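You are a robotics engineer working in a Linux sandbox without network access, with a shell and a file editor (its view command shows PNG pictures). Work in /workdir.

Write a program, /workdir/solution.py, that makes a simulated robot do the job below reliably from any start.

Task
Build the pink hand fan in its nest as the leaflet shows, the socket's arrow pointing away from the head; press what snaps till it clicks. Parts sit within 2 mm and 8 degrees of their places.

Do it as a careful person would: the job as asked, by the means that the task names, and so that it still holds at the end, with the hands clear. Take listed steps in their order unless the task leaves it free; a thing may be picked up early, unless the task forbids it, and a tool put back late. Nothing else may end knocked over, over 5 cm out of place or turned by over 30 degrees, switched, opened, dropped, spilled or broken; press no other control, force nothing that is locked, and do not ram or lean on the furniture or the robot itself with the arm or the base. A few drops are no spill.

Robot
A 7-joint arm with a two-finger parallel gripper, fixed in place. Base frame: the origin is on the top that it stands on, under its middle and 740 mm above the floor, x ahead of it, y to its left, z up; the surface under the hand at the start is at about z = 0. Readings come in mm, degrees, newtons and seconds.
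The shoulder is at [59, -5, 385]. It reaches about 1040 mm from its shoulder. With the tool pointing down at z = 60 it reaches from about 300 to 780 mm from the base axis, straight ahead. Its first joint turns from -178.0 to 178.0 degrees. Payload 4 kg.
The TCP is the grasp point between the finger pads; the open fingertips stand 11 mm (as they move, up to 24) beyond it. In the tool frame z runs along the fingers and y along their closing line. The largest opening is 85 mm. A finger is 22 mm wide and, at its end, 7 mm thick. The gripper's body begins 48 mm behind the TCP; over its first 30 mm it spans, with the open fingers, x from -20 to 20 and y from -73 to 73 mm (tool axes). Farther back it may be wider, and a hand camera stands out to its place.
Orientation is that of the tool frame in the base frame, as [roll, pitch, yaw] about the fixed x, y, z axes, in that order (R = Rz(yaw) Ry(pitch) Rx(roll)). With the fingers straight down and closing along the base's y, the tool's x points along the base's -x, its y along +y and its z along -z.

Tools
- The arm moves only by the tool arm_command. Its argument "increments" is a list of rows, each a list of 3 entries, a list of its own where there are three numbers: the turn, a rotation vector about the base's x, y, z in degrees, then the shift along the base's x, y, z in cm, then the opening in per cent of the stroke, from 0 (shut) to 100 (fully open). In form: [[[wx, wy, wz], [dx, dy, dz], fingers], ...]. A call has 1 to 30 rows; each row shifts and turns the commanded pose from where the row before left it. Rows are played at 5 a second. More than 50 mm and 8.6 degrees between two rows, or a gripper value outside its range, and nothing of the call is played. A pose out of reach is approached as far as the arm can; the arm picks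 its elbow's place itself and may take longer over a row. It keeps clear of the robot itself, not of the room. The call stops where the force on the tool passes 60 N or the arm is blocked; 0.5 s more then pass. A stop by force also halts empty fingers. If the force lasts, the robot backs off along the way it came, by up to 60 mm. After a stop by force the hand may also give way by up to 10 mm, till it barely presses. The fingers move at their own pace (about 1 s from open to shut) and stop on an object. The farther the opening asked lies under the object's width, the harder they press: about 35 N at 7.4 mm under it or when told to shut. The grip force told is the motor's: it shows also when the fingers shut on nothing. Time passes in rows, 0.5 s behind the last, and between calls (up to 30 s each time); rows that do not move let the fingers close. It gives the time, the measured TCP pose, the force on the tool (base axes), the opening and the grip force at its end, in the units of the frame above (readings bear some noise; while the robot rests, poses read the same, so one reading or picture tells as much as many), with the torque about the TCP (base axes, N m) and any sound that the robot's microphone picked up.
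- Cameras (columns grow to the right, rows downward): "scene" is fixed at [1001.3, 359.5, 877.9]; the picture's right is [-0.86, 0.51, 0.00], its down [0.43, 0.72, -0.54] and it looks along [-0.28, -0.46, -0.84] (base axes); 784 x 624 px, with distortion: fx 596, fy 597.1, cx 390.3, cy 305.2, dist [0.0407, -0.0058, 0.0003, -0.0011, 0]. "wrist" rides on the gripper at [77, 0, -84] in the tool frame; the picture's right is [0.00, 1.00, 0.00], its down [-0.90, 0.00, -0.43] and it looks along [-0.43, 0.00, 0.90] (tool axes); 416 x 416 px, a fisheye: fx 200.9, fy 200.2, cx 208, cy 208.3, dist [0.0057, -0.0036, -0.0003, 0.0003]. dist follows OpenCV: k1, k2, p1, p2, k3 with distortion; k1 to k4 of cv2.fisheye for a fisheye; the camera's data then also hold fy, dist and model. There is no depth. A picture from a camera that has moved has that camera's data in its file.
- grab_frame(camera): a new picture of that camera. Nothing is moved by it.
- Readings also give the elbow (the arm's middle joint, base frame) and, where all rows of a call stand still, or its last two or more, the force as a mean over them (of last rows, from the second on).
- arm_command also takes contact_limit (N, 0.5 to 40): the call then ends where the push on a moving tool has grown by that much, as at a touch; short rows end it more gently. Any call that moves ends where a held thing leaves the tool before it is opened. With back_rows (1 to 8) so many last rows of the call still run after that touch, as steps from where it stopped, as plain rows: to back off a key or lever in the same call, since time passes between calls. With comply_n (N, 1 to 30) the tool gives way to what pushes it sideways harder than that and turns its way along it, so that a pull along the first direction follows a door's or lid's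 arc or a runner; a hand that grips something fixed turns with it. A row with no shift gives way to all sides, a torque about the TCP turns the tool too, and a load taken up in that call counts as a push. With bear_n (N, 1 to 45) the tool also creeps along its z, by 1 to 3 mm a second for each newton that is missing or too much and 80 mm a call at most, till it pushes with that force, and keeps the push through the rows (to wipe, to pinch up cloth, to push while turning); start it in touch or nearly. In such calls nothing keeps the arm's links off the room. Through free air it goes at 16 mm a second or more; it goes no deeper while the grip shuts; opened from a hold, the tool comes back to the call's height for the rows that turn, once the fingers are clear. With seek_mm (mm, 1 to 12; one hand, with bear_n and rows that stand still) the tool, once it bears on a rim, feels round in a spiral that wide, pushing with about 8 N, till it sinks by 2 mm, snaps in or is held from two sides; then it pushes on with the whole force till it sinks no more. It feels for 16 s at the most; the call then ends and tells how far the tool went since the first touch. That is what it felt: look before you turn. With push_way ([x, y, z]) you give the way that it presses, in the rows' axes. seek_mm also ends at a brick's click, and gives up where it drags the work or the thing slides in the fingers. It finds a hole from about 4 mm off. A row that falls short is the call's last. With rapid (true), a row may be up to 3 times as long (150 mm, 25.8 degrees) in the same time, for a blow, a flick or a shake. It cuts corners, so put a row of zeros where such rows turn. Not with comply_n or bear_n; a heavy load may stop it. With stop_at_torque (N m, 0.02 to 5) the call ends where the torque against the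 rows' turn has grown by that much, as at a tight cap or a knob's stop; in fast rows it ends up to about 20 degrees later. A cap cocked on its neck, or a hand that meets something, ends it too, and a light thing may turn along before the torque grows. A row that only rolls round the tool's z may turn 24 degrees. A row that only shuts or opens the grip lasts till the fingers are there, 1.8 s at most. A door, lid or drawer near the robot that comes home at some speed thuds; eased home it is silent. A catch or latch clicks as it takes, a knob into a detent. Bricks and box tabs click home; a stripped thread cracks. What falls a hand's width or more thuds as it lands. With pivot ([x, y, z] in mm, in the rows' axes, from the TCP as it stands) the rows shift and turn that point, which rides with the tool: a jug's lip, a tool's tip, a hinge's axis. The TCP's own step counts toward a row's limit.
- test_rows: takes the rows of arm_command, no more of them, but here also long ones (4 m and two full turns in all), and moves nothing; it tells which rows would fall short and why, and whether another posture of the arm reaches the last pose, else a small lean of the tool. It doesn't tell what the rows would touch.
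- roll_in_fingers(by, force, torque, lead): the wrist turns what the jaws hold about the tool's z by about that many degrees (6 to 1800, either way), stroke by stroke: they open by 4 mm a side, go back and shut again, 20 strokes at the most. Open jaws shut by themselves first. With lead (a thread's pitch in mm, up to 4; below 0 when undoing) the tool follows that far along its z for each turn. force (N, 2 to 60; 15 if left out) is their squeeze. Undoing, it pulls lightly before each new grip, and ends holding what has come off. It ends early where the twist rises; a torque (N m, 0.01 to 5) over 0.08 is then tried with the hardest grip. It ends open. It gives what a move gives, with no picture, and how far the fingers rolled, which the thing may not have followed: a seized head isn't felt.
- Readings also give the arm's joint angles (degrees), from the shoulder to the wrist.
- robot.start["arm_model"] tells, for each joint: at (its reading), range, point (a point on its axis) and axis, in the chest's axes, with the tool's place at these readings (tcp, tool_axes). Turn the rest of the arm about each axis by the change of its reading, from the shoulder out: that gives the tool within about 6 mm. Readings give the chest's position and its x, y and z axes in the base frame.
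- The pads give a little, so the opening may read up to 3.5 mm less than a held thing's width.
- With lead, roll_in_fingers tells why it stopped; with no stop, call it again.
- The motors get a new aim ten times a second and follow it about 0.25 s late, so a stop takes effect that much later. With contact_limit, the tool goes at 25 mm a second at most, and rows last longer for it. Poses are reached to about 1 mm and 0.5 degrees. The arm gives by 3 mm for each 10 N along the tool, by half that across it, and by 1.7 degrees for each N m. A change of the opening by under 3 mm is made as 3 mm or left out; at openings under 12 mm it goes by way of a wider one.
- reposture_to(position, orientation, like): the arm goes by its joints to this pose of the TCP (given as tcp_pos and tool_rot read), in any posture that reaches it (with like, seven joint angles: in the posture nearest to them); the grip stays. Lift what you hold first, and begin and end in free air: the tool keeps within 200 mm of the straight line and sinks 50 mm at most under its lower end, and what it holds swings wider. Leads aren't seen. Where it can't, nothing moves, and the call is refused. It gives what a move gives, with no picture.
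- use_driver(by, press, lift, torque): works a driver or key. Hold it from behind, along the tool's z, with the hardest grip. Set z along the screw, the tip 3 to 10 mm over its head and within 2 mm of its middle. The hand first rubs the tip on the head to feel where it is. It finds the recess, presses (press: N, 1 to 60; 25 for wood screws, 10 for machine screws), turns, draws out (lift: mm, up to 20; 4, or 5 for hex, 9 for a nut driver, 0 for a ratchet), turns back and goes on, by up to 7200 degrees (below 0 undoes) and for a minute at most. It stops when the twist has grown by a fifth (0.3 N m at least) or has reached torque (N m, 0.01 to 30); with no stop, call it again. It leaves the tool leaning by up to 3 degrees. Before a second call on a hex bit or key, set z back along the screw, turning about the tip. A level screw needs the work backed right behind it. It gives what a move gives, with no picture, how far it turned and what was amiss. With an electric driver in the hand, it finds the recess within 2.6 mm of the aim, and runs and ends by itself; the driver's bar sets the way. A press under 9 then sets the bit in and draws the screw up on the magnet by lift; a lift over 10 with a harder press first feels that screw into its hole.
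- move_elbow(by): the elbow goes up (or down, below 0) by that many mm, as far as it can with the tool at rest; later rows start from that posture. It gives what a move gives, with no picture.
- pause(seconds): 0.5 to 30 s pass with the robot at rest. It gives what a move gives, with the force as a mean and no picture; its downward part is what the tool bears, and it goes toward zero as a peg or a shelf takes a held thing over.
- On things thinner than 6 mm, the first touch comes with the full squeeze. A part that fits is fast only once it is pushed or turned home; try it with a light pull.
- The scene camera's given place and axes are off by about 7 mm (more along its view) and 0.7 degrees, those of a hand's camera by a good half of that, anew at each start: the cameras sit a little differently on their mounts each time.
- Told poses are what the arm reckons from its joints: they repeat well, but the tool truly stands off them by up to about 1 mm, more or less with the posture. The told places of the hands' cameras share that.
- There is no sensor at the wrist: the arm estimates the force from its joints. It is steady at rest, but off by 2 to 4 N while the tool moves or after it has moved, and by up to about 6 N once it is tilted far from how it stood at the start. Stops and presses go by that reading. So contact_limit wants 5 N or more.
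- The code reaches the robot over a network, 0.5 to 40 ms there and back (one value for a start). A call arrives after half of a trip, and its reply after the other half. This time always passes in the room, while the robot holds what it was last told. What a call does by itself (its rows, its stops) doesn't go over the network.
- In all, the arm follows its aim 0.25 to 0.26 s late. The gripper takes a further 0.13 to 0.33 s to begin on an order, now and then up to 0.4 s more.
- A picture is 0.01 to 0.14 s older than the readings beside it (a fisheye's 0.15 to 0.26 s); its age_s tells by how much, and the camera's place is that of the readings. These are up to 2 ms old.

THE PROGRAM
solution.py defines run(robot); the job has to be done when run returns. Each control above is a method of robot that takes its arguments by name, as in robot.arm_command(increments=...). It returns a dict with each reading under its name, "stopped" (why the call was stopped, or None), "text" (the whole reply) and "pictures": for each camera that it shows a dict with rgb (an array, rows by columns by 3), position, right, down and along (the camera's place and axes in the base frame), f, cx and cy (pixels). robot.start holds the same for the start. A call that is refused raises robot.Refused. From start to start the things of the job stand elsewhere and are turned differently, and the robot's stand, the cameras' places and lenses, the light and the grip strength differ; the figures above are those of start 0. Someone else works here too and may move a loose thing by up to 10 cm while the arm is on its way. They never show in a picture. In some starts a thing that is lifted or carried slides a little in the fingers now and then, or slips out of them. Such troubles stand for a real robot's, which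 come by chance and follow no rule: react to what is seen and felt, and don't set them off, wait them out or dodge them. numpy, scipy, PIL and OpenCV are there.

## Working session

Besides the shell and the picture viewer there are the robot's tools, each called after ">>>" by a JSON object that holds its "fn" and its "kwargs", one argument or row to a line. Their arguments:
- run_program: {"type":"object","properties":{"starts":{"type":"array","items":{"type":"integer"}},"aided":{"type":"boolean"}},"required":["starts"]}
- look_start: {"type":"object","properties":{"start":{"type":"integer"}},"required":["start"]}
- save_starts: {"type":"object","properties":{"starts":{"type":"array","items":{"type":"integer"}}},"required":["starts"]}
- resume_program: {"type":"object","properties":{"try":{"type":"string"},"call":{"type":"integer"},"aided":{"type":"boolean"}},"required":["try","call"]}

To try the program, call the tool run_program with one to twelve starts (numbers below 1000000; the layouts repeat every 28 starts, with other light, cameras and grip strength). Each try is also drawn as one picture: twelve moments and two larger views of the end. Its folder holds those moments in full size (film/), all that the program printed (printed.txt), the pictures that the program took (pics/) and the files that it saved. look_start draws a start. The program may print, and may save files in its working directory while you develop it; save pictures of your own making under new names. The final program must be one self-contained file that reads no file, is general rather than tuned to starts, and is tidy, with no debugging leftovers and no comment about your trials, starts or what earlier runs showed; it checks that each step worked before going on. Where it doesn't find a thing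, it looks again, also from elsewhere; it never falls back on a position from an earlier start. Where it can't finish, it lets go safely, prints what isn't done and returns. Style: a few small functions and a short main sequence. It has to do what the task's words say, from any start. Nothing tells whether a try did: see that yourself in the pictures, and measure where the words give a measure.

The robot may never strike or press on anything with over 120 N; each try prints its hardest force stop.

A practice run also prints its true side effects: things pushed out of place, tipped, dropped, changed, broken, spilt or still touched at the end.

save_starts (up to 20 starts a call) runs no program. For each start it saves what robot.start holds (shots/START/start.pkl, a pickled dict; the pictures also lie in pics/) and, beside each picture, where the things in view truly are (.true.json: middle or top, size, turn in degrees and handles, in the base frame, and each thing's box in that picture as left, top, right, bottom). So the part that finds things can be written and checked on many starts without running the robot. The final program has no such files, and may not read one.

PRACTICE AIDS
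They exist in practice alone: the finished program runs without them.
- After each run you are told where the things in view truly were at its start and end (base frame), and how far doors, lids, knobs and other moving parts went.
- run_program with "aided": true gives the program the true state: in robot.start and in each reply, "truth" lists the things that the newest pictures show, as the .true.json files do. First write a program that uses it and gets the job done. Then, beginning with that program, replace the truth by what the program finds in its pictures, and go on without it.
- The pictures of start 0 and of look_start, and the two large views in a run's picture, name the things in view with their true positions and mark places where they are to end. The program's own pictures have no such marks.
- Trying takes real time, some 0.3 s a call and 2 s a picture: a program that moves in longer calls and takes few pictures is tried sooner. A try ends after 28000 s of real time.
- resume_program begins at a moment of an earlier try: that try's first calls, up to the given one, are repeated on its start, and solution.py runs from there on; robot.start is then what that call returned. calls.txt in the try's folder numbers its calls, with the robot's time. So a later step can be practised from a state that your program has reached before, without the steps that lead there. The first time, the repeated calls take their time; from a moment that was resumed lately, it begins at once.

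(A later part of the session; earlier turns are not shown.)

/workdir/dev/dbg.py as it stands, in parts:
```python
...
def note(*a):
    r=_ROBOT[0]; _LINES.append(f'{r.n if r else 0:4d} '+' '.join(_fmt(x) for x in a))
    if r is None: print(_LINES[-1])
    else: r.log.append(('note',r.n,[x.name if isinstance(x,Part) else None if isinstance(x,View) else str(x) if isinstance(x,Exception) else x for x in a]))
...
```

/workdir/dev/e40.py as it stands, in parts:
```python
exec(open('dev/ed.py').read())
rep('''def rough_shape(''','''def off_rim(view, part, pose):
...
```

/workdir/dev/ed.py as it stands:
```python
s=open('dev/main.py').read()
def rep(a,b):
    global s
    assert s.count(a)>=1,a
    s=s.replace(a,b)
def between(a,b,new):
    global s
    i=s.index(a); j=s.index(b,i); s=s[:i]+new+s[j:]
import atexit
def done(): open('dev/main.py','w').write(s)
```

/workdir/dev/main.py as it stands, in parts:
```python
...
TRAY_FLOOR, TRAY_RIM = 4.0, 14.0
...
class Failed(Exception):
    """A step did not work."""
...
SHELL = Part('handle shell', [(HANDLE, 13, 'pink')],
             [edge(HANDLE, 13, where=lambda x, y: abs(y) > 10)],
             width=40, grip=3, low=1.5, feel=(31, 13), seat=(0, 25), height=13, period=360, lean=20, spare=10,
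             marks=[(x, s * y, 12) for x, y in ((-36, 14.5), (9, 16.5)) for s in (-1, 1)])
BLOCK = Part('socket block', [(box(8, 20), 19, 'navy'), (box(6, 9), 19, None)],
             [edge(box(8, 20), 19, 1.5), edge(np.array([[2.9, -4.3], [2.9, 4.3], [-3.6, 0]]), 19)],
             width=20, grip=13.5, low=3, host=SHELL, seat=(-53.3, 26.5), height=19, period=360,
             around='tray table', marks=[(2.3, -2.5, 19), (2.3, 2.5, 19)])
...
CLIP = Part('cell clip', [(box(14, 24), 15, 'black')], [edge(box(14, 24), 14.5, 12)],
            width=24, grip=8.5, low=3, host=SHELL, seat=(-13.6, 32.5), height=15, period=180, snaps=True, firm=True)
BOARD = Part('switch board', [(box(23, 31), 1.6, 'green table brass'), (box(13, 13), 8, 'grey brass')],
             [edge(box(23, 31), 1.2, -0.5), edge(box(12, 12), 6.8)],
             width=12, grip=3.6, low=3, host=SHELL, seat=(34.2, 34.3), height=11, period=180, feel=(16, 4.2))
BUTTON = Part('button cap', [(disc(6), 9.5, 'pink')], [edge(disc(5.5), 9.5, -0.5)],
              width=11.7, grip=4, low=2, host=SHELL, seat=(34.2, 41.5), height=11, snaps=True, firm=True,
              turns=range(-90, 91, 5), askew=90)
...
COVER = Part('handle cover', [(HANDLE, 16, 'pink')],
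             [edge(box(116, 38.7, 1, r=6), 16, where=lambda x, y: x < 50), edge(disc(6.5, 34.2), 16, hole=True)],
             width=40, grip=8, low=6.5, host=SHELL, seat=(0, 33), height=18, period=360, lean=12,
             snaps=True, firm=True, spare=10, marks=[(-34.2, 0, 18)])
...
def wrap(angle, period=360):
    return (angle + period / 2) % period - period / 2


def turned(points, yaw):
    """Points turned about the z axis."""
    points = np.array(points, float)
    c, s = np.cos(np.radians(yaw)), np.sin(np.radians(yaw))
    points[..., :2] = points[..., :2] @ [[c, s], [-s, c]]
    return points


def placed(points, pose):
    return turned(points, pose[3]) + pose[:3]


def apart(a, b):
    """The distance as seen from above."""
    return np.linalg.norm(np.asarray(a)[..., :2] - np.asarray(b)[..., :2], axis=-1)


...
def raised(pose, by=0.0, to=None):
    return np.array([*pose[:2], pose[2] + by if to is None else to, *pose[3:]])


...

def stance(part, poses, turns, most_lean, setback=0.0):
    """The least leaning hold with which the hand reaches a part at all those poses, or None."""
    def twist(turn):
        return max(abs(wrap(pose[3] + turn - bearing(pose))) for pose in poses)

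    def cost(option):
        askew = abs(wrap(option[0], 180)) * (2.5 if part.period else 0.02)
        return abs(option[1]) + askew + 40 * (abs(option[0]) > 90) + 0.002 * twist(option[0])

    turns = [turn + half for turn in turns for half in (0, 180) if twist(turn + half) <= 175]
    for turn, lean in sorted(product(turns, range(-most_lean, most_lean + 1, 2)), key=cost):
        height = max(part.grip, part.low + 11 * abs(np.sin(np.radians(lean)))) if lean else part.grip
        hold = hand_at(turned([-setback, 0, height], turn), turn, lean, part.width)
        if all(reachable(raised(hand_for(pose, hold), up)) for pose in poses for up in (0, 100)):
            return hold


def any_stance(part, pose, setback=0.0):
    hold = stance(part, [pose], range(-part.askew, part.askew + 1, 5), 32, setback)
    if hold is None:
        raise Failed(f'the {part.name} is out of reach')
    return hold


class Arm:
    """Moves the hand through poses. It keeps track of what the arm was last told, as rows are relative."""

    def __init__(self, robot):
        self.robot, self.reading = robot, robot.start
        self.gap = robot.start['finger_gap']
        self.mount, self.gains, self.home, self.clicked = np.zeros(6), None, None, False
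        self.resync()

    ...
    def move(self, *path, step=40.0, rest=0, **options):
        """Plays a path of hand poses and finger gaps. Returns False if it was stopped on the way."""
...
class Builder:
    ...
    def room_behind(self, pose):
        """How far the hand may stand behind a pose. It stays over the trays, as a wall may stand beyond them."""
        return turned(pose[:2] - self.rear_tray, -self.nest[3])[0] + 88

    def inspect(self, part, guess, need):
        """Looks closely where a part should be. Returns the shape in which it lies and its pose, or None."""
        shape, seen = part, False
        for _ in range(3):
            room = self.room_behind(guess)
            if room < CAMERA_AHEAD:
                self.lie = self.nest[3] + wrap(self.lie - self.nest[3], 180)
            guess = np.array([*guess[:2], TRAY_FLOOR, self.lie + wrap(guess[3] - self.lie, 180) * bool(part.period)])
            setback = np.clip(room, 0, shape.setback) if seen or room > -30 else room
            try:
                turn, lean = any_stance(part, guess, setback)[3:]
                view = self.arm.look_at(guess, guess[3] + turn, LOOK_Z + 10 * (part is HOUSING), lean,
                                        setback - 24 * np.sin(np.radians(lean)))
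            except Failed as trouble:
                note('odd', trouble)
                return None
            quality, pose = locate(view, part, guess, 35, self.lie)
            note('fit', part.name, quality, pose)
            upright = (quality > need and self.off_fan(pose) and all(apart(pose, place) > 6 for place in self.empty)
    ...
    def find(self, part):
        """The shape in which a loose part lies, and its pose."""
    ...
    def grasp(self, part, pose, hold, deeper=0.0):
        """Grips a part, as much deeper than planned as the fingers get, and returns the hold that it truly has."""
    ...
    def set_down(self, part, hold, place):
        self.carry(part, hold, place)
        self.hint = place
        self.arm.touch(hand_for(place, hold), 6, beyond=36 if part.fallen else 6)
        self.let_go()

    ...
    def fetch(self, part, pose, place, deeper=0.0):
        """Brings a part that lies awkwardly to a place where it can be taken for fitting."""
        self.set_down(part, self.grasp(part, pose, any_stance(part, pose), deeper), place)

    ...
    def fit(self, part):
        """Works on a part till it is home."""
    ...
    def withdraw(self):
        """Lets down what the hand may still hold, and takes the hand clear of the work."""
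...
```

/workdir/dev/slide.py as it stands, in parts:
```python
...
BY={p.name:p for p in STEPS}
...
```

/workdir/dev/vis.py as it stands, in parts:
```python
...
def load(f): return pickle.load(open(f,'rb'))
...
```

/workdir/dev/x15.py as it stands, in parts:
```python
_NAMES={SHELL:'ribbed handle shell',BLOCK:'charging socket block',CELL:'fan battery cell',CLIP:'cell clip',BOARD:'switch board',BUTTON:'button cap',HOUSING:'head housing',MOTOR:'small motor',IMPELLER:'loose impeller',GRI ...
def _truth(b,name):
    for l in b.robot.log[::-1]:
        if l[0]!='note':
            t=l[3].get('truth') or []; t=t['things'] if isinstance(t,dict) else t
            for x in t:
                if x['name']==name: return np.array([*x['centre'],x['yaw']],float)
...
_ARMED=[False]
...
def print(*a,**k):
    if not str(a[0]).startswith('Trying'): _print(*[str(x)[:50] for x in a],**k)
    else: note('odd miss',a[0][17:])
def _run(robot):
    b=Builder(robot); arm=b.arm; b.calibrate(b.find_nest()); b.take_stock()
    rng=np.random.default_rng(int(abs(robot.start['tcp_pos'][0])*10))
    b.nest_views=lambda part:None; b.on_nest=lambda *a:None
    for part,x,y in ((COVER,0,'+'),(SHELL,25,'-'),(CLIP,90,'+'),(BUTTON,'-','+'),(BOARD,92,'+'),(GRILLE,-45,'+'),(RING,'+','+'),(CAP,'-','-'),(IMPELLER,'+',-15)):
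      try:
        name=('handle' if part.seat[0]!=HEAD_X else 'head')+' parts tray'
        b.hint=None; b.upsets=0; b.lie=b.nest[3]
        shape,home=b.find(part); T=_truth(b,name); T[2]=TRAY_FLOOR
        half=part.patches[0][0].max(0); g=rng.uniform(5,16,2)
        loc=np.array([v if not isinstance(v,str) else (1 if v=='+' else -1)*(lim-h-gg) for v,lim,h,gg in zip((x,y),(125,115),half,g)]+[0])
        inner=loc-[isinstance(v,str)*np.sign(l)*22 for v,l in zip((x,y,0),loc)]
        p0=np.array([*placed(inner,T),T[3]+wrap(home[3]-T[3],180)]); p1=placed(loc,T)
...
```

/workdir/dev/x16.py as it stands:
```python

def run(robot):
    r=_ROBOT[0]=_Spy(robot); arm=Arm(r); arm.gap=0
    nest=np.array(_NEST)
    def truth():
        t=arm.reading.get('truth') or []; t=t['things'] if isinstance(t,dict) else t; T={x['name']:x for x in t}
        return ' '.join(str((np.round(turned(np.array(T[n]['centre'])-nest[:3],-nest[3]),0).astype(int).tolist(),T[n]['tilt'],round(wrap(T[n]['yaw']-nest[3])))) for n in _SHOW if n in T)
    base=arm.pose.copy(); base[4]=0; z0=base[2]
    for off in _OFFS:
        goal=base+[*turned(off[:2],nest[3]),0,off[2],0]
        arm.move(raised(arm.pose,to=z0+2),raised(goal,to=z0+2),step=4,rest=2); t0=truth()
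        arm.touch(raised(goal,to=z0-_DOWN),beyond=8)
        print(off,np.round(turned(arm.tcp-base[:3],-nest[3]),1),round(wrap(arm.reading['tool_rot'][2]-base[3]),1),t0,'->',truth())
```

```bash
cd /workdir && for d in runs/080*; do echo $d; grep -E " odd |STOP" $d/log.txt | cut -c1-120; done
```

```text
runs/080_start0
  29 odd STAGED handle cover [64.96 17.90] 0.00
  37 odd GOT handle cover 8 calls; tray moved [0.00 0.00 0.00 0.00]
  48 odd STAGED handle shell [41.43 9.65] 0.00
  53 odd pulled handle shell [-29.99 -10.29 5.90]
  60 odd GOT handle shell 12 calls; tray moved [0.00 0.00 0.00 0.00]
  79 odd STAGED cell clip [29.51 19.52] -2.00
  84 odd GOT cell clip 5 calls; tray moved [0.00 0.00 0.00 0.00]
 103 odd STAGED button cap [23.01 29.87] 0.00
 107 odd narrow button cap [3.06 -4.02 24.10]
 110 odd GOT button cap 7 calls; tray moved [0.00 0.00 0.00 0.00]
 129 odd STAGED switch board [22.96 15.12] -1.00
 134 odd GOT switch board 5 calls; tray moved [0.00 0.00 0.00 0.00]
 145 odd STAGED front grille [54.79 18.75] 0.00
 150 odd GOT front grille 5 calls; tray moved [0.00 0.00 0.00 0.00]
 169 odd STAGED front ring [24.04 2.73] -29.00
 174 odd pulled front ring [35.19 -28.72 1.50]
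 180 odd GOT front ring 11 calls; tray moved [0.00 0.00 0.00 0.00]
 189 odd narrow display cap [2.06 0.39 5.97]
 191 odd grasp display cap [1.86 0.49 4.47] 28.70
 192 odd FAILED display cap the display cap could not be gripped
 207 odd STAGED impeller [24.27 77.61] -1.00
 212 odd GOT impeller 5 calls; tray moved [0.00 0.00 0.00 0.00]
runs/080_start2
  30 odd STAGED handle cover [64.59 13.99] 0.00
  46 odd GOT handle cover 16 calls; tray moved [0.00 0.00 0.00 0.00]
  57 odd STAGED handle shell [41.52 10.40] 0.00
  62 odd pulled handle shell [-30.53 -9.33 6.20]
  69 odd GOT handle shell 12 calls; tray moved [0.00 0.00 0.00 0.00]
  88 odd STAGED cell clip [29.44 19.44] -1.00
  93 odd GOT cell clip 5 calls; tray moved [0.00 0.00 0.00 0.00]
 112 odd STAGED button cap [16.39 17.78] -1.00
 116 odd narrow button cap [0.19 -0.44 10.90]
 118 odd grasp button cap [5.29 0.86 10.80] 16.40
 119 odd miss the button cap could not be gripped.
 124 odd GOT button cap 12 calls; tray moved [0.00 0.00 0.00 0.00]
 143 odd STAGED switch board [22.81 23.91] -1.00
 148 odd GOT switch board 5 calls; tray moved [0.00 0.00 0.00 0.00]
 159 odd STAGED front grille [53.91 22.16] 0.00
 164 odd GOT front grille 5 calls; tray moved [0.00 0.00 0.00 0.00]
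 183 odd STAGED front ring [23.04 2.83] -27.00
 188 odd pulled front ring [38.89 -24.11 1.80]
 194 odd GOT front ring 11 calls; tray moved [0.00 0.00 0.00 0.00]
 203 odd narrow display cap [1.16 0.35 3.77]
 205 odd grasp display cap [1.16 0.45 4.27] 28.30
 206 odd FAILED display cap the display cap could not be gripped
 213 odd STAGED impeller [36.74 78.08] -1.00
 218 odd GOT impeller 5 calls; tray moved [0.00 0.00 0.00 0.00]
runs/080_start5
  29 odd STAGED handle cover [64.69 19.99] 1.00
  37 odd GOT handle cover 8 calls; tray moved [0.00 0.00 0.00 0.00]
  48 odd STAGED handle shell [41.61 15.40] 1.00
  54 odd GOT handle shell 6 calls; tray moved [0.00 0.00 0.00 0.00]
  73 odd STAGED cell clip [30.46 18.46] 1.00
  78 odd GOT cell clip 5 calls; tray moved [0.00 0.00 0.00 0.00]
  97 odd STAGED button cap [13.43 19.83] 2.00
 101 odd narrow button cap [0.29 -2.94 13.10]
 104 odd GOT button cap 7 calls; tray moved [0.00 0.00 0.00 0.00]
 123 odd STAGED switch board [22.77 25.91] 0.00
 128 odd GOT switch board 5 calls; tray moved [0.00 0.00 0.00 0.00]
 139 odd STAGED front grille [53.77 18.78] 0.00
 144 odd GOT front grille 5 calls; tray moved [0.00 0.00 0.00 0.00]
 155 odd STAGED front ring [20.48 7.47] -11.00
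 160 odd pulled front ring [31.03 -33.22 1.60]
 166 odd GOT front ring 11 calls; tray moved [0.00 0.00 0.00 0.00]
 175 odd narrow display cap [0.84 0.14 7.07]
 177 odd grasp display cap [1.34 0.24 5.77] 28.80
 178 odd FAILED display cap the display cap could not be gripped
 193 odd STAGED impeller [24.11 79.16] -1.00
 198 odd GOT impeller 5 calls; tray moved [0.00 0.00 0.00 0.00]
runs/080_start7
  29 odd STAGED handle cover [63.98 18.84] 0.00
  37 odd GOT handle cover 8 calls; tray moved [0.00 0.00 0.00 0.00]
  48 odd STAGED handle shell [40.32 6.17] 0.00
  53 odd pulled handle shell [-32.11 -8.60 5.80]
  60 odd GOT handle shell 12 calls; tray moved [0.00 0.00 0.00 0.00]
  79 odd STAGED cell clip [28.16 21.19] -2.00
  84 odd GOT cell clip 5 calls; tray moved [0.00 0.00 0.00 0.00]
 103 odd STAGED button cap [17.27 21.20] 1.00
 107 odd narrow button cap [-1.36 -3.18 7.60]
 110 odd GOT button cap 7 calls; tray moved [0.00 0.00 0.00 0.00]
 129 odd STAGED switch board [21.50 20.58] 0.00
 134 odd GOT switch board 5 calls; tray moved [0.00 0.00 0.00 0.00]
 145 odd STAGED front grille [54.61 17.60] 0.00
 150 odd GOT front grille 5 calls; tray moved [0.00 0.00 0.00 0.00]
 169 odd STAGED front ring [23.01 3.05] -18.00
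 174 odd pulled front ring [30.46 -34.22 2.60]
 180 odd GOT front ring 11 calls; tray moved [0.00 0.00 0.00 0.00]
 189 odd narrow display cap [0.62 0.82 5.77]
 191 odd grasp display cap [1.12 0.92 4.17] 28.70
 192 odd FAILED display cap the display cap could not be gripped
 207 odd STAGED impeller [23.53 78.69] 1.00
 212 odd GOT impeller 5 calls; tray moved [0.00 0.00 0.00 0.00]
```

```bash
cd /workdir && cat > dev/calls.py <<'E'
import sys,pickle,numpy as np
L=pickle.load(open(f'runs/{sys.argv[1]}/log.pkl','rb')); a,b=int(sys.argv[2]),int(sys.argv[3])
for l in L:
    if not a<=l[1]<=b: continue
    if l[0]=='note': print('     ',*[np.round(x,1) if isinstance(x,np.ndarray) else x for x in l[2]][:5])
    elif l[0]=='grab_frame': print(l[1],'look')
    else:
        k,r=l[2],l[3]; rows=k.get('increments',[]); tot=np.sum([[*x[0],*x[1]] for x in rows],0)*[1,1,1,10,10,10] if rows else ''
        print(l[1],len(rows),np.round(tot).tolist() if rows else l[0],{x:y for x,y in k.items() if x!='increments'},r['tcp_pos'],r['tool_rot'],'gap',r['finger_gap'],'F',r['ft_force'],(r['stopped'] or '')[:50])
E
python3 dev/calls.py 080_start0 103 110; python3 dev/calls.py 080_start2 112 124; python3 dev/calls.py 080_start7 103 110
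```

```text
103 4 [-0.0, 0.0, -0.0, 0.0, 0.0, 60.0] {} [536.9, -447.2, 82.0] [-179.3, 0.1, 90.1] gap 0.0 F [1.8, 15.7, -9.7] 
      odd STAGED button cap [23.  29.9] 0.0
104 6 [0.0, -0.0, -1.0, 7.0, 0.0, -0.0] {} [542.6, -448.2, 87.2] [179.8, 0.7, 89.8] gap 85.1 F [-8.4, 18.5, -4.8] 
105 look
      fit button cap 0.8910059948762258 [ 549.9 -446.1    4.    89.9]
106 4 [0.0, 0.0, 0.0, 2.0, 1.0, -44.0] {} [552.8, -450.5, 56.5] [179.5, 2.3, 89.9] gap 23.8 F [-1.2, 16.7, 10.3] 
107 5 [1.0, 0.0, -0.0, -1.0, 1.0, -16.0] {'contact_limit': 8} [553.0, -450.1, 55.9] [179.7, 3.0, 90.0] gap 23.8 F [-1.4, 0.9, -2.0] stopped in row 2: the force on the tool changed by
      odd narrow button cap [ 3.1 -4.  24.1]
108 3 [3.0, 0.0, -0.0, -3.0, 4.0, 3.0] {} [549.7, -446.8, 58.9] [179.8, -0.2, 89.7] gap 16.5 F [-0.8, 1.9, 0.0] 
109 8 [-0.0, 0.0, 0.0, 0.0, 0.0, -27.0] {'contact_limit': 8} [549.2, -446.0, 31.1] [179.8, -0.4, 89.6] gap 16.5 F [0.4, -0.4, 1.5] 
110 2 [0, 0, 0, 0, 0, 0] {} [549.2, -446.0, 31.2] [179.8, -0.4, 89.6] gap 11.6 F [0.5, -0.5, 1.6] 
      grasp button cap [-0.7  0.1 -0.6] 11.6 [0.5, -0.5, 1.6]
      odd GOT button cap 7 calls; tray moved [0. 0. 0. 0.]
112 4 [-0.0, 0.0, -0.0, 0.0, 0.0, 60.0] {} [534.8, -397.5, 91.6] [-179.7, 0.5, 89.9] gap 0.0 F [-1.4, 4.3, -2.3] 
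      odd STAGED button cap [16.4 17.8] -1.0
113 6 [1.0, -0.0, -0.0, 3.0, 0.0, -5.0] {} [540.6, -397.5, 91.6] [179.8, 0.6, 89.9] gap 85.3 F [-0.6, 5.5, 3.3] 
114 look
      fit button cap 0.5365576386451721 [ 540.3 -396.9    4.    89.9]
115 4 [0.0, 0.0, -0.0, -1.0, 0.0, -46.0] {} [540.4, -397.0, 44.3] [-179.7, 0.2, 89.9] gap 23.5 F [0.8, 3.9, 2.4] 
116 5 [0.0, -0.0, -0.0, -0.0, 0.0, -13.0] {'contact_limit': 8} [540.5, -397.3, 42.7] [-179.7, 0.3, 89.9] gap 23.5 F [0.7, 4.1, -0.1] stopped in row 3: the force on the tool changed by
      odd narrow button cap [ 0.2 -0.4 10.9]
117 3 [0.0, -0.0, -0.0, -0.0, 0.0, 3.0] {} [541.4, -389.9, 44.5] [-179.9, -1.5, 90.5] gap 16.4 F [0.4, 1.0, -2.5] 
118 5 [-1.0, -0.0, -0.0, -1.0, -3.0, -13.0] {'contact_limit': 8} [545.6, -396.0, 42.6] [179.3, -0.1, 89.9] gap 16.4 F [1.8, -0.1, 0.5] stopped in row 4: the force on the tool changed by
      odd grasp button cap [ 5.3  0.9 10.8] 16.4
119 3 [0.0, 1.0, 0.0, 0.0, 0.0, 47.0] {} [546.1, -395.8, 91.0] [179.6, -0.4, 89.9] gap 23.5 F [-0.6, 0.1, -1.4] 
      odd miss the button cap could not be gripped.
120 5 [-0.0, 0.0, -0.0, -6.0, -1.0, -0.0] {} [540.6, -396.5, 90.4] [-179.9, 0.0, 89.9] gap 85.3 F [0.9, 3.2, -1.2] 
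121 look
      fit button cap 0.7512100040912628 [ 540.7 -396.2    4.    89.9]
122 4 [-0.0, -0.0, -0.0, 0.0, 1.0, -45.0] {} [541.1, -396.8, 45.4] [-179.9, 0.3, 89.9] gap 23.9 F [-0.6, 0.0, 1.0] 
123 5 [0.0, -0.0, -0.0, -0.0, 0.0, -13.0] {'contact_limit': 8} [541.1, -396.4, 32.0] [-180.0, -0.1, 89.9] gap 23.9 F [-0.5, 1.7, -0.4] 
124 2 [0, 0, 0, 0, 0, 0] {} [541.1, -396.5, 32.1] [-180.0, -0.1, 89.9] gap 11.5 F [-0.7, -0.2, -0.2] 
      grasp button cap [ 0.4 -0.3  0.3] 11.5 [-0.7, -0.2, -0.2]
      odd GOT button cap 12 calls; tray moved [0. 0. 0. 0.]
103 5 [0.0, -0.0, -0.0, 0.0, 0.0, 60.0] {} [515.3, -347.2, 90.2] [-179.8, 0.1, 90.2] gap 0.0 F [-1.1, 6.8, -3.9] 
      odd STAGED button cap [17.3 21.2] 1.0
104 6 [0.0, -0.0, -0.0, 5.0, 3.0, -4.0] {} [523.2, -347.6, 92.1] [-180.0, 0.5, 90.1] gap 85.2 F [-1.4, 3.2, 0.2] 
105 look
      fit button cap 0.8927841385205587 [ 522.5 -344.1    4.    90.1]
106 4 [0.0, 0.0, 0.0, -1.0, 1.0, -46.0] {} [520.4, -347.1, 44.1] [180.0, 0.1, 90.0] gap 24.5 F [-1.7, 4.3, 2.1] 
107 5 [0.0, 0.0, 0.0, 1.0, 1.0, -13.0] {'contact_limit': 8} [521.1, -347.3, 39.4] [179.9, 0.3, 90.0] gap 24.5 F [-1.2, 0.8, -1.3] stopped in row 4: the force on the tool changed by
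      odd narrow button cap [-1.4 -3.2  7.6]
108 3 [0.0, 0.0, 0.0, 1.0, 3.0, 3.0] {} [522.1, -343.8, 42.7] [-179.8, -0.7, 89.9] gap 16.3 F [-0.4, 0.2, -0.2] 
109 4 [-0.0, -0.0, 0.0, 0.0, -0.0, -11.0] {'contact_limit': 8} [522.7, -344.3, 31.7] [179.8, -0.6, 89.9] gap 16.3 F [-0.4, 0.8, 0.9] 
110 2 [0, 0, 0, 0, 0, 0] {} [522.7, -344.3, 31.8] [179.8, -0.6, 90.0] gap 11.6 F [-0.3, 0.8, 0.9] 
      grasp button cap [ 0.2 -0.2  0. ] 11.6 [-0.3, 0.8, 0.9]
      odd GOT button cap 7 calls; tray moved [0. 0. 0. 0.]
```

```bash
cd /workdir && cat > dev/t33.py <<'E'
exec(open('dev/ds.py').read())
LOC={SHELL:(25,-65),BLOCK:(-85,-65),BOARD:(70,3),CLIP:(0,3),BUTTON:(-70,3),COVER:(0,68)}
n=0
for run in sorted(glob.glob('runs/0[4-7]*')):
    if not os.path.exists(run+'/log.pkl'): continue
    try: L=load(run+'/log.pkl')
    except Exception: continue
    if 'dropped' in open(run+'/log.txt').read(): continue
    N=[l for l in L if l[0]=='note']; stock={}
    for l in N:
        if l[2][0]=='candidate' and l[1]<30: stock.setdefault(l[2][1],np.array(l[2][3]))
    if 'handle shell' not in stock or 'cell clip' not in stock or 'handle cover' not in stock: continue
    n+=1
    yaw=stock['handle shell'][3]; T=np.array([*(stock['cell clip'][:2]-turned([0,3],yaw)),0,yaw])
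    carried=set(); last={}
    for l in N:
        k=l[2][0]
        if k=='fit' and l[2][2]>0.47: last[l[2][1]]=np.array(l[2][3])
        if k=='carried' and l[2][1] not in carried:
            p=l[2][1]; carried.add(p)
            if p in stock and p in last and apart(last[p],stock[p])>10:
                part=BY[p]; d=turned(last[p][:2]-stock[p][:2],-yaw)
                print(run[5:],p,'moved',np.round(d),'z',last[p][2],('at '+str(np.round(turned(last[p][:2]-T[:2],-yaw)))) if part in LOC else '')
print(n)
E
python3 dev/t33.py
```

```text
049_start0 motor moved [-61.  41.] z 4.0 
049_start0 impeller moved [-50.   4.] z 4.0 
049_start0 display cap moved [-11.  17.] z 4.0 
049_start0 front ring moved [-80.   0.] z 4.0 
049_start11 battery cell moved [-110.  -82.] z 3.0 
049_start11 front grille moved [-15.  -6.] z 4.0 
049_start11 display cap moved [-45.   2.] z 4.0 
049_start11 front ring moved [-60. -38.] z 4.0 
049_start16 battery cell moved [-29. -21.] z 3.0 
049_start16 motor moved [-57.  29.] z 4.0 
049_start16 impeller moved [-35.  -4.] z 4.0 
049_start16 display cap moved [-105.  -25.] z 0.0 
049_start16 front ring moved [-36. -10.] z 4.0 
049_start18 battery cell moved [-51. -14.] z 0.0 
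049_start2 battery cell moved [  7. -16.] z 0.0 
049_start2 front grille moved [-43. -10.] z 4.0 
049_start2 display cap moved [-88.   9.] z 0.0 
049_start21 battery cell moved [-32. -21.] z 0.0 
049_start21 impeller moved [-17.   0.] z 4.0 
049_start21 front grille moved [-15. -22.] z 4.0 
049_start21 front ring moved [-60. -56.] z 4.0 
049_start5 battery cell moved [ -4. -57.] z 3.0 
049_start9 battery cell moved [-20. -26.] z 0.0 
049_start9 head housing moved [-100.   54.] z 0.0 
049_start9 impeller moved [-117.  -23.] z 4.0 
050_start70 motor moved [-94.  30.] z 4.0 
050_start71 cell clip moved [-32. -61.] z 4.0 at [-32. -58.]
050_start73 button cap moved [ 43. -26.] z 4.0 at [-26. -23.]
050_start75 cell clip moved [-41. -68.] z 4.0 at [-41. -65.]
050_start78 button cap moved [-660.  118.] z 4.0 at [-69.   2.]
051_start117 battery cell moved [ 46. -22.] z 0.0 
051_start84 handle shell moved [29.  8.] z 4.0 at [ 55. -57.]
053_start130 button cap moved [-632.  159.] z 4.0 at [-70.   2.]
053_start132 cell clip moved [-73. -39.] z 4.0 at [-73. -36.]
053_start80 front ring moved [-91. -32.] z 4.0 
054_start133 battery cell moved [59. -8.] z 0.0 
054_start136 handle shell moved [-29. -11.] z 4.0 at [ -4. -76.]
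054_start138 handle shell moved [-27.  12.] z 4.0 at [ -2. -53.]
054_start144 button cap moved [ 24. -91.] z 4.0 at [-45. -88.]
065_start158 button cap moved [97. 23.] z 4.0 at [28. 26.]
065_start161 switch board moved [-50. -13.] z 4.0 at [ 21. -10.]
065_start166 motor moved [-79.  51.] z 4.0 
071_start175 cell clip moved [-47. -43.] z 4.0 at [-47. -40.]
072_start179 battery cell moved [-93.  -4.] z 0.0 
072_start181 button cap moved [ -3. -75.] z 4.0 at [-72. -73.]
072_start185 battery cell moved [64. 64.] z 0.0 
072_start190 button cap moved [-660.  111.] z 4.0 at [-70.   3.]
074_start184 cell clip moved [-52. -32.] z 4.0 at [-52. -29.]
074_start194 impeller moved [ 21. -45.] z 4.0 
074_start195 handle shell moved [30. -1.] z 4.0 at [ 55. -66.]
074_start199 impeller moved [-51.  -9.] z 4.0 
074_start201 head housing moved [14. 25.] z 4.0 
076_start191 motor moved [-70.  17.] z 4.0 
076_start205 cell clip moved [-51. -39.] z 4.0 at [-51. -36.]
076_start209 button cap moved [-647.  140.] z 4.0 at [-70.   2.]
076_start211 button cap moved [-16. -93.] z 4.0 at [-85. -90.]
078_start212 battery cell moved [54. 56.] z 0.0 
079_start212 handle shell moved [-4. 35.] z 4.0 at [ -1. -53.]
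116
```

```bash
cd /workdir && cat > dev/e41.py <<'E'
exec(open('dev/ed.py').read())
rep('''def stance(part, poses, turns, most_lean, setback=0.0):
    """The least leaning hold with which the hand reaches a part at all those poses, or None."""''',
'''def stance(part, poses, turns, most_lean, setback=0.0, liked=0):
    """The hold nearest the liked lean with which the hand reaches a part at all those poses, or None."""''')
rep("return abs(option[1]) + askew","return abs(option[1] - liked) + askew")
between("def any_stance(","class Arm:","")
rep('''    def inspect(self, part, guess, need):''','''    def any_stance(self, part, pose, setback=0.0):
        """A hold with which the hand reaches a part. Where there is no room behind it, it leans forward."""
        cramped = self.room_behind(pose) < setback - 7
        hold = stance(part, [pose], range(-part.askew, part.askew + 1, 5), 32, setback, 10 * cramped)
        if hold is None:
            raise Failed(f'the {part.name} is out of reach')
        return hold

    def inspect(self, part, guess, need):''')
rep("turn, lean = any_stance(","turn, lean = self.any_stance(")
rep("self.grasp(part, pose, any_stance(part, pose), deeper)","self.grasp(part, pose, self.any_stance(part, pose), deeper)")
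rep('''        if hold is None:
            return self.fetch(''','''        if hold is None or self.room_behind(pose) < -7:
            return self.fetch(''')
done()
E
python3 dev/e41.py; python3 - <<'E'
import glob,pickle,numpy as np
for f in sorted(glob.glob('/workdir/runs/07[68]*/log.pkl')+glob.glob('/workdir/runs/080*/log.pkl')):
    N=[l[2] for l in pickle.load(open(f,'rb')) if l[0]=='note']
    nest=[n[1] for n in N if n[0]=='calibrated'][0]; tray=[n[1] for n in N if n[0]=='tray'][0]
    b=[n[3] for n in N if n[0]=='candidate' and n[1]=='socket block'][0]; a=np.radians(nest[3]); x=(b[:2]-nest[:2])@[np.cos(a),np.sin(a)]
    print(f[14:26],np.round(tray),round(x),round(x-tray[0]+88))
E
```

```text
076_start184 [-238.   53.] -319 7
076_start191 [-229.   46.] -313 4
076_start202 [-238.   51.] -320 7
076_start203 [-237.   49.] -321 4
076_start204 [-232.   51.] -314 7
076_start205 [-234.   25.] -314 8
076_start206 [-239.   50.] -324 3
076_start207 [-232.   64.] -315 5
076_start208 [-231.   46.] -317 2
076_start209 [-233.   26.] -315 5
076_start210 [-240.   47.] -322 7
076_start211 [-230.   24.] -315 3
078_start212 [-241.   51.] -320 9
080_start0/l [-235.   42.] -314 9
080_start2/l [-236.  -20.] -319 5
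080_start5/l [-231.   50.] -312 7
080_start7/l [-237.   49.] -321 3
```

```bash
cd /workdir && sed -i 's/self.room_behind(pose) < setback - 7/self.room_behind(pose) < setback - 4/; s/self.room_behind(pose) < -7:/self.room_behind(pose) < -4:/' dev/main.py && python3 - <<'E'
s=open('dev/x15.py').read()
i=s.index("    for part,x,y in")
s=s[:i]+'''    for part,x,y in ((BUTTON,-113,20),(BLOCK,-110,-40),(CLIP,-108,60),(BOARD,-104,10),(BUTTON,-112,-85)):
      try:
        name='handle parts tray'
        b.hint=None; b.upsets=0; b.lie=b.nest[3]
        shape,home=b.find(part); T=_truth(b,name); T[2]=TRAY_FLOOR
        p0=np.array([*placed([x+rng.uniform(0,8),y,0],T),T[3]+wrap(home[3]-T[3],180)])
        b.set_down(part,b.grasp(part,home,stance(part,[home],[0],32,0,12)),p0)
        arm.move(raised(arm.pose,40),step=15)
        t=_truth(b,_NAMES[part]); T1=_truth(b,name); l=turned(t[:2]-T1[:2],-T1[3])
        note('odd STAGED',part.name,l,wrap(t[3]-T1[3]),b.room_behind(t))
        b.stock[part]=[t]; _ARMED[0]=True; n0=robot.n
        try: b.fit(part)
        except _Got as e:
            F=max(np.hypot(*l[3]['ft_force'][:2]) for l in robot.log if l[0]=='arm_command' and l[1]>n0)
            _ARMED[0]=False; T2=_truth(b,name); note('odd GOT',part.name,robot.n-n0,'calls; tray moved',T2-T1,'F',F)
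            b.set_down(part,e.args[0],home)
        b.stock[part]=[home]
      except Failed as t: note('odd FAILED',part.name,t); b.withdraw()
      _ARMED[0]=False
    b.withdraw()
'''
open('dev/x16.py','w').write(s)
E
cat dev/main.py dev/dbg.py dev/x16.py > solution.py && python3 -c "import solution"
```

```text
(no output)
```

>>> {"fn": "run_program", "kwargs": {
  "starts": [0,4,10],
  "aided": true
}}

```text
start 0: the program ran to its end; ended at 375 s after 189 calls; force stops 0; side effects: none; picture: runs/081_start0/film.png
truly, at the start (base frame, mm): ribbed handle shell middle [688.0, -318.0, 11.0], turned 93.0 degrees; charging socket block middle [693.0, -428.0, 14.0], turned 93.0 degrees; fan battery cell middle [514.0, -111.0, 9.0], turned 78.0 degrees; switch board middle [618.0, -277.0, 10.0], turned 93.0 degrees; head housing middle [778.0, 170.0, 31.0], turned 94.0 degrees; small motor middle [787.0, 266.0, 19.0], turned 94.0 degrees; front grille middle [649.0, 149.0, 8.0], turned 94.0 degrees; cell clip middle [621.0, -347.0, 11.0], turned 93.0 degrees; button cap middle [624.0, -416.0, 10.0], turned 93.0 degrees; loose impeller middle [723.0, 248.0, 12.0], turned 94.0 degrees; display cap middle [714.0, 156.0, 8.0], turned 94.0 degrees; front ring middle [640.0, 239.0, 9.0], turned 94.0 degrees; handle cover middle [556.0, -349.0, 13.0], turned 93.0 degrees; hand fan leaflet middle [341.0, -136.0, 133.0], turned 89.0 degrees; handle parts tray middle [624.0, -346.0, 7.0], turned 93.0 degrees
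truly, at the end (base frame, mm): ribbed handle shell middle [688.0, -318.0, 11.0], turned 93.0 degrees; charging socket block middle [669.0, -430.0, 14.0], turned 115.0 degrees; fan battery cell middle [514.0, -111.0, 9.0], turned 78.0 degrees; switch board middle [617.0, -277.0, 10.0], turned 93.0 degrees; head housing middle [778.0, 170.0, 31.0], turned 94.0 degrees; small motor middle [787.0, 266.0, 19.0], turned 94.0 degrees; front grille middle [649.0, 149.0, 8.0], turned 94.0 degrees; cell clip middle [621.0, -346.0, 11.0], turned 94.0 degrees; button cap middle [624.0, -416.0, 10.0], turned 90.0 degrees; loose impeller middle [723.0, 248.0, 12.0], turned 94.0 degrees; display cap middle [714.0, 156.0, 8.0], turned 94.0 degrees; front ring middle [640.0, 239.0, 9.0], turned 94.0 degrees; handle cover middle [556.0, -350.0, 13.0], turned 93.0 degrees; handle parts tray middle [624.0, -346.0, 7.0], turned 93.0 degrees; hand fan leaflet middle [341.0, -136.0, 133.0], turned 89.0 degrees

start 4: the program ran to its end; ended at 382 s after 192 calls; force stops 0; side effects: none; picture: runs/081_start4/film.png
truly, at the start (base frame, mm): ribbed handle shell middle [703.0, -137.0, 11.0], turned -173.0 degrees; charging socket block middle [812.0, -123.0, 14.0], turned -173.0 degrees; fan battery cell middle [463.0, -392.0, 9.0], turned 160.0 degrees; switch board middle [667.0, -210.0, 10.0], turned -173.0 degrees; head housing middle [228.0, -192.0, 31.0], turned -156.0 degrees; small motor middle [135.0, -216.0, 19.0], turned -156.0 degrees; front grille middle [291.0, -306.0, 8.0], turned -156.0 degrees; cell clip middle [736.0, -201.0, 11.0], turned -173.0 degrees; button cap middle [806.0, -193.0, 10.0], turned -173.0 degrees; loose impeller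 middle [173.0, -271.0, 12.0], turned -156.0 degrees; display cap middle [263.0, -247.0, 8.0], turned -156.0 degrees; front ring middle [210.0, -345.0, 9.0], turned -156.0 degrees; handle cover middle [744.0, -266.0, 13.0], turned -173.0 degrees; handle parts tray middle [736.0, -199.0, 7.0], turned -173.0 degrees
truly, at the end (base frame, mm): ribbed handle shell middle [703.0, -135.0, 11.0], turned -174.0 degrees; charging socket block middle [781.0, -118.0, 8.0], turned -169.0 degrees; fan battery cell middle [463.0, -392.0, 9.0], turned 160.0 degrees; switch board middle [667.0, -211.0, 10.0], turned -172.0 degrees; front grille middle [291.0, -306.0, 8.0], turned -156.0 degrees; cell clip middle [737.0, -201.0, 11.0], turned -173.0 degrees; button cap middle [846.0, -228.0, 10.0], turned 31.0 degrees; front ring middle [210.0, -345.0, 9.0], turned -156.0 degrees; handle cover middle [745.0, -267.0, 13.0], turned -177.0 degrees; handle parts tray middle [736.0, -199.0, 7.0], turned -173.0 degrees

start 10: the program ran to its end; ended at 1955 s after 937 calls; force stops 78, the hardest at 71 N; side effects: none; picture: runs/081_start10/film.png
truly, at the start (base frame, mm): ribbed handle shell middle [633.0, -228.0, 11.0], turned 89.0 degrees; charging socket block middle [630.0, -338.0, 14.0], turned 89.0 degrees; fan battery cell middle [465.0, -28.0, 9.0], turned 83.0 degrees; switch board middle [566.0, -182.0, 10.0], turned 89.0 degrees; head housing middle [684.0, 220.0, 31.0], turned 76.0 degrees; small motor middle [721.0, 308.0, 19.0], turned 76.0 degrees; front grille middle [555.0, 239.0, 8.0], turned 76.0 degrees; cell clip middle [564.0, -252.0, 11.0], turned 89.0 degrees; button cap middle [563.0, -322.0, 10.0], turned 89.0 degrees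; loose impeller middle [655.0, 311.0, 12.0], turned 76.0 degrees; display cap middle [618.0, 225.0, 8.0], turned 76.0 degrees; front ring middle [574.0, 327.0, 9.0], turned 76.0 degrees; handle cover middle [499.0, -250.0, 13.0], turned 89.0 degrees; hand fan leaflet middle [304.0, 24.0, 133.0], turned 84.0 degrees; head parts tray middle [629.0, 267.0, 7.0], turned 76.0 degrees; handle parts tray middle [567.0, -252.0, 7.0], turned 89.0 degrees
truly, at the end (base frame, mm): ribbed handle shell middle [633.0, -228.0, 11.0], turned 89.0 degrees; charging socket block middle [636.0, -339.0, 14.0], turned 92.0 degrees; fan battery cell middle [465.0, -28.0, 9.0], turned 83.0 degrees; switch board middle [562.0, -354.0, 15.0], turned 85.0 degrees; head housing middle [684.0, 220.0, 31.0], turned 76.0 degrees; small motor middle [721.0, 308.0, 19.0], turned 76.0 degrees; front grille middle [555.0, 239.0, 8.0], turned 76.0 degrees; cell clip middle [598.0, -342.0, 11.0], turned 103.0 degrees; loose impeller middle [655.0, 311.0, 12.0], turned 76.0 degrees; display cap middle [618.0, 225.0, 8.0], turned 76.0 degrees; front ring middle [574.0, 327.0, 9.0], turned 76.0 degrees; handle cover middle [500.0, -251.0, 13.0], turned 89.0 degrees; handle parts tray middle [568.0, -252.0, 7.0], turned 89.0 degrees; hand fan leaflet middle [304.0, 24.0, 133.0], turned 84.0 degrees
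```

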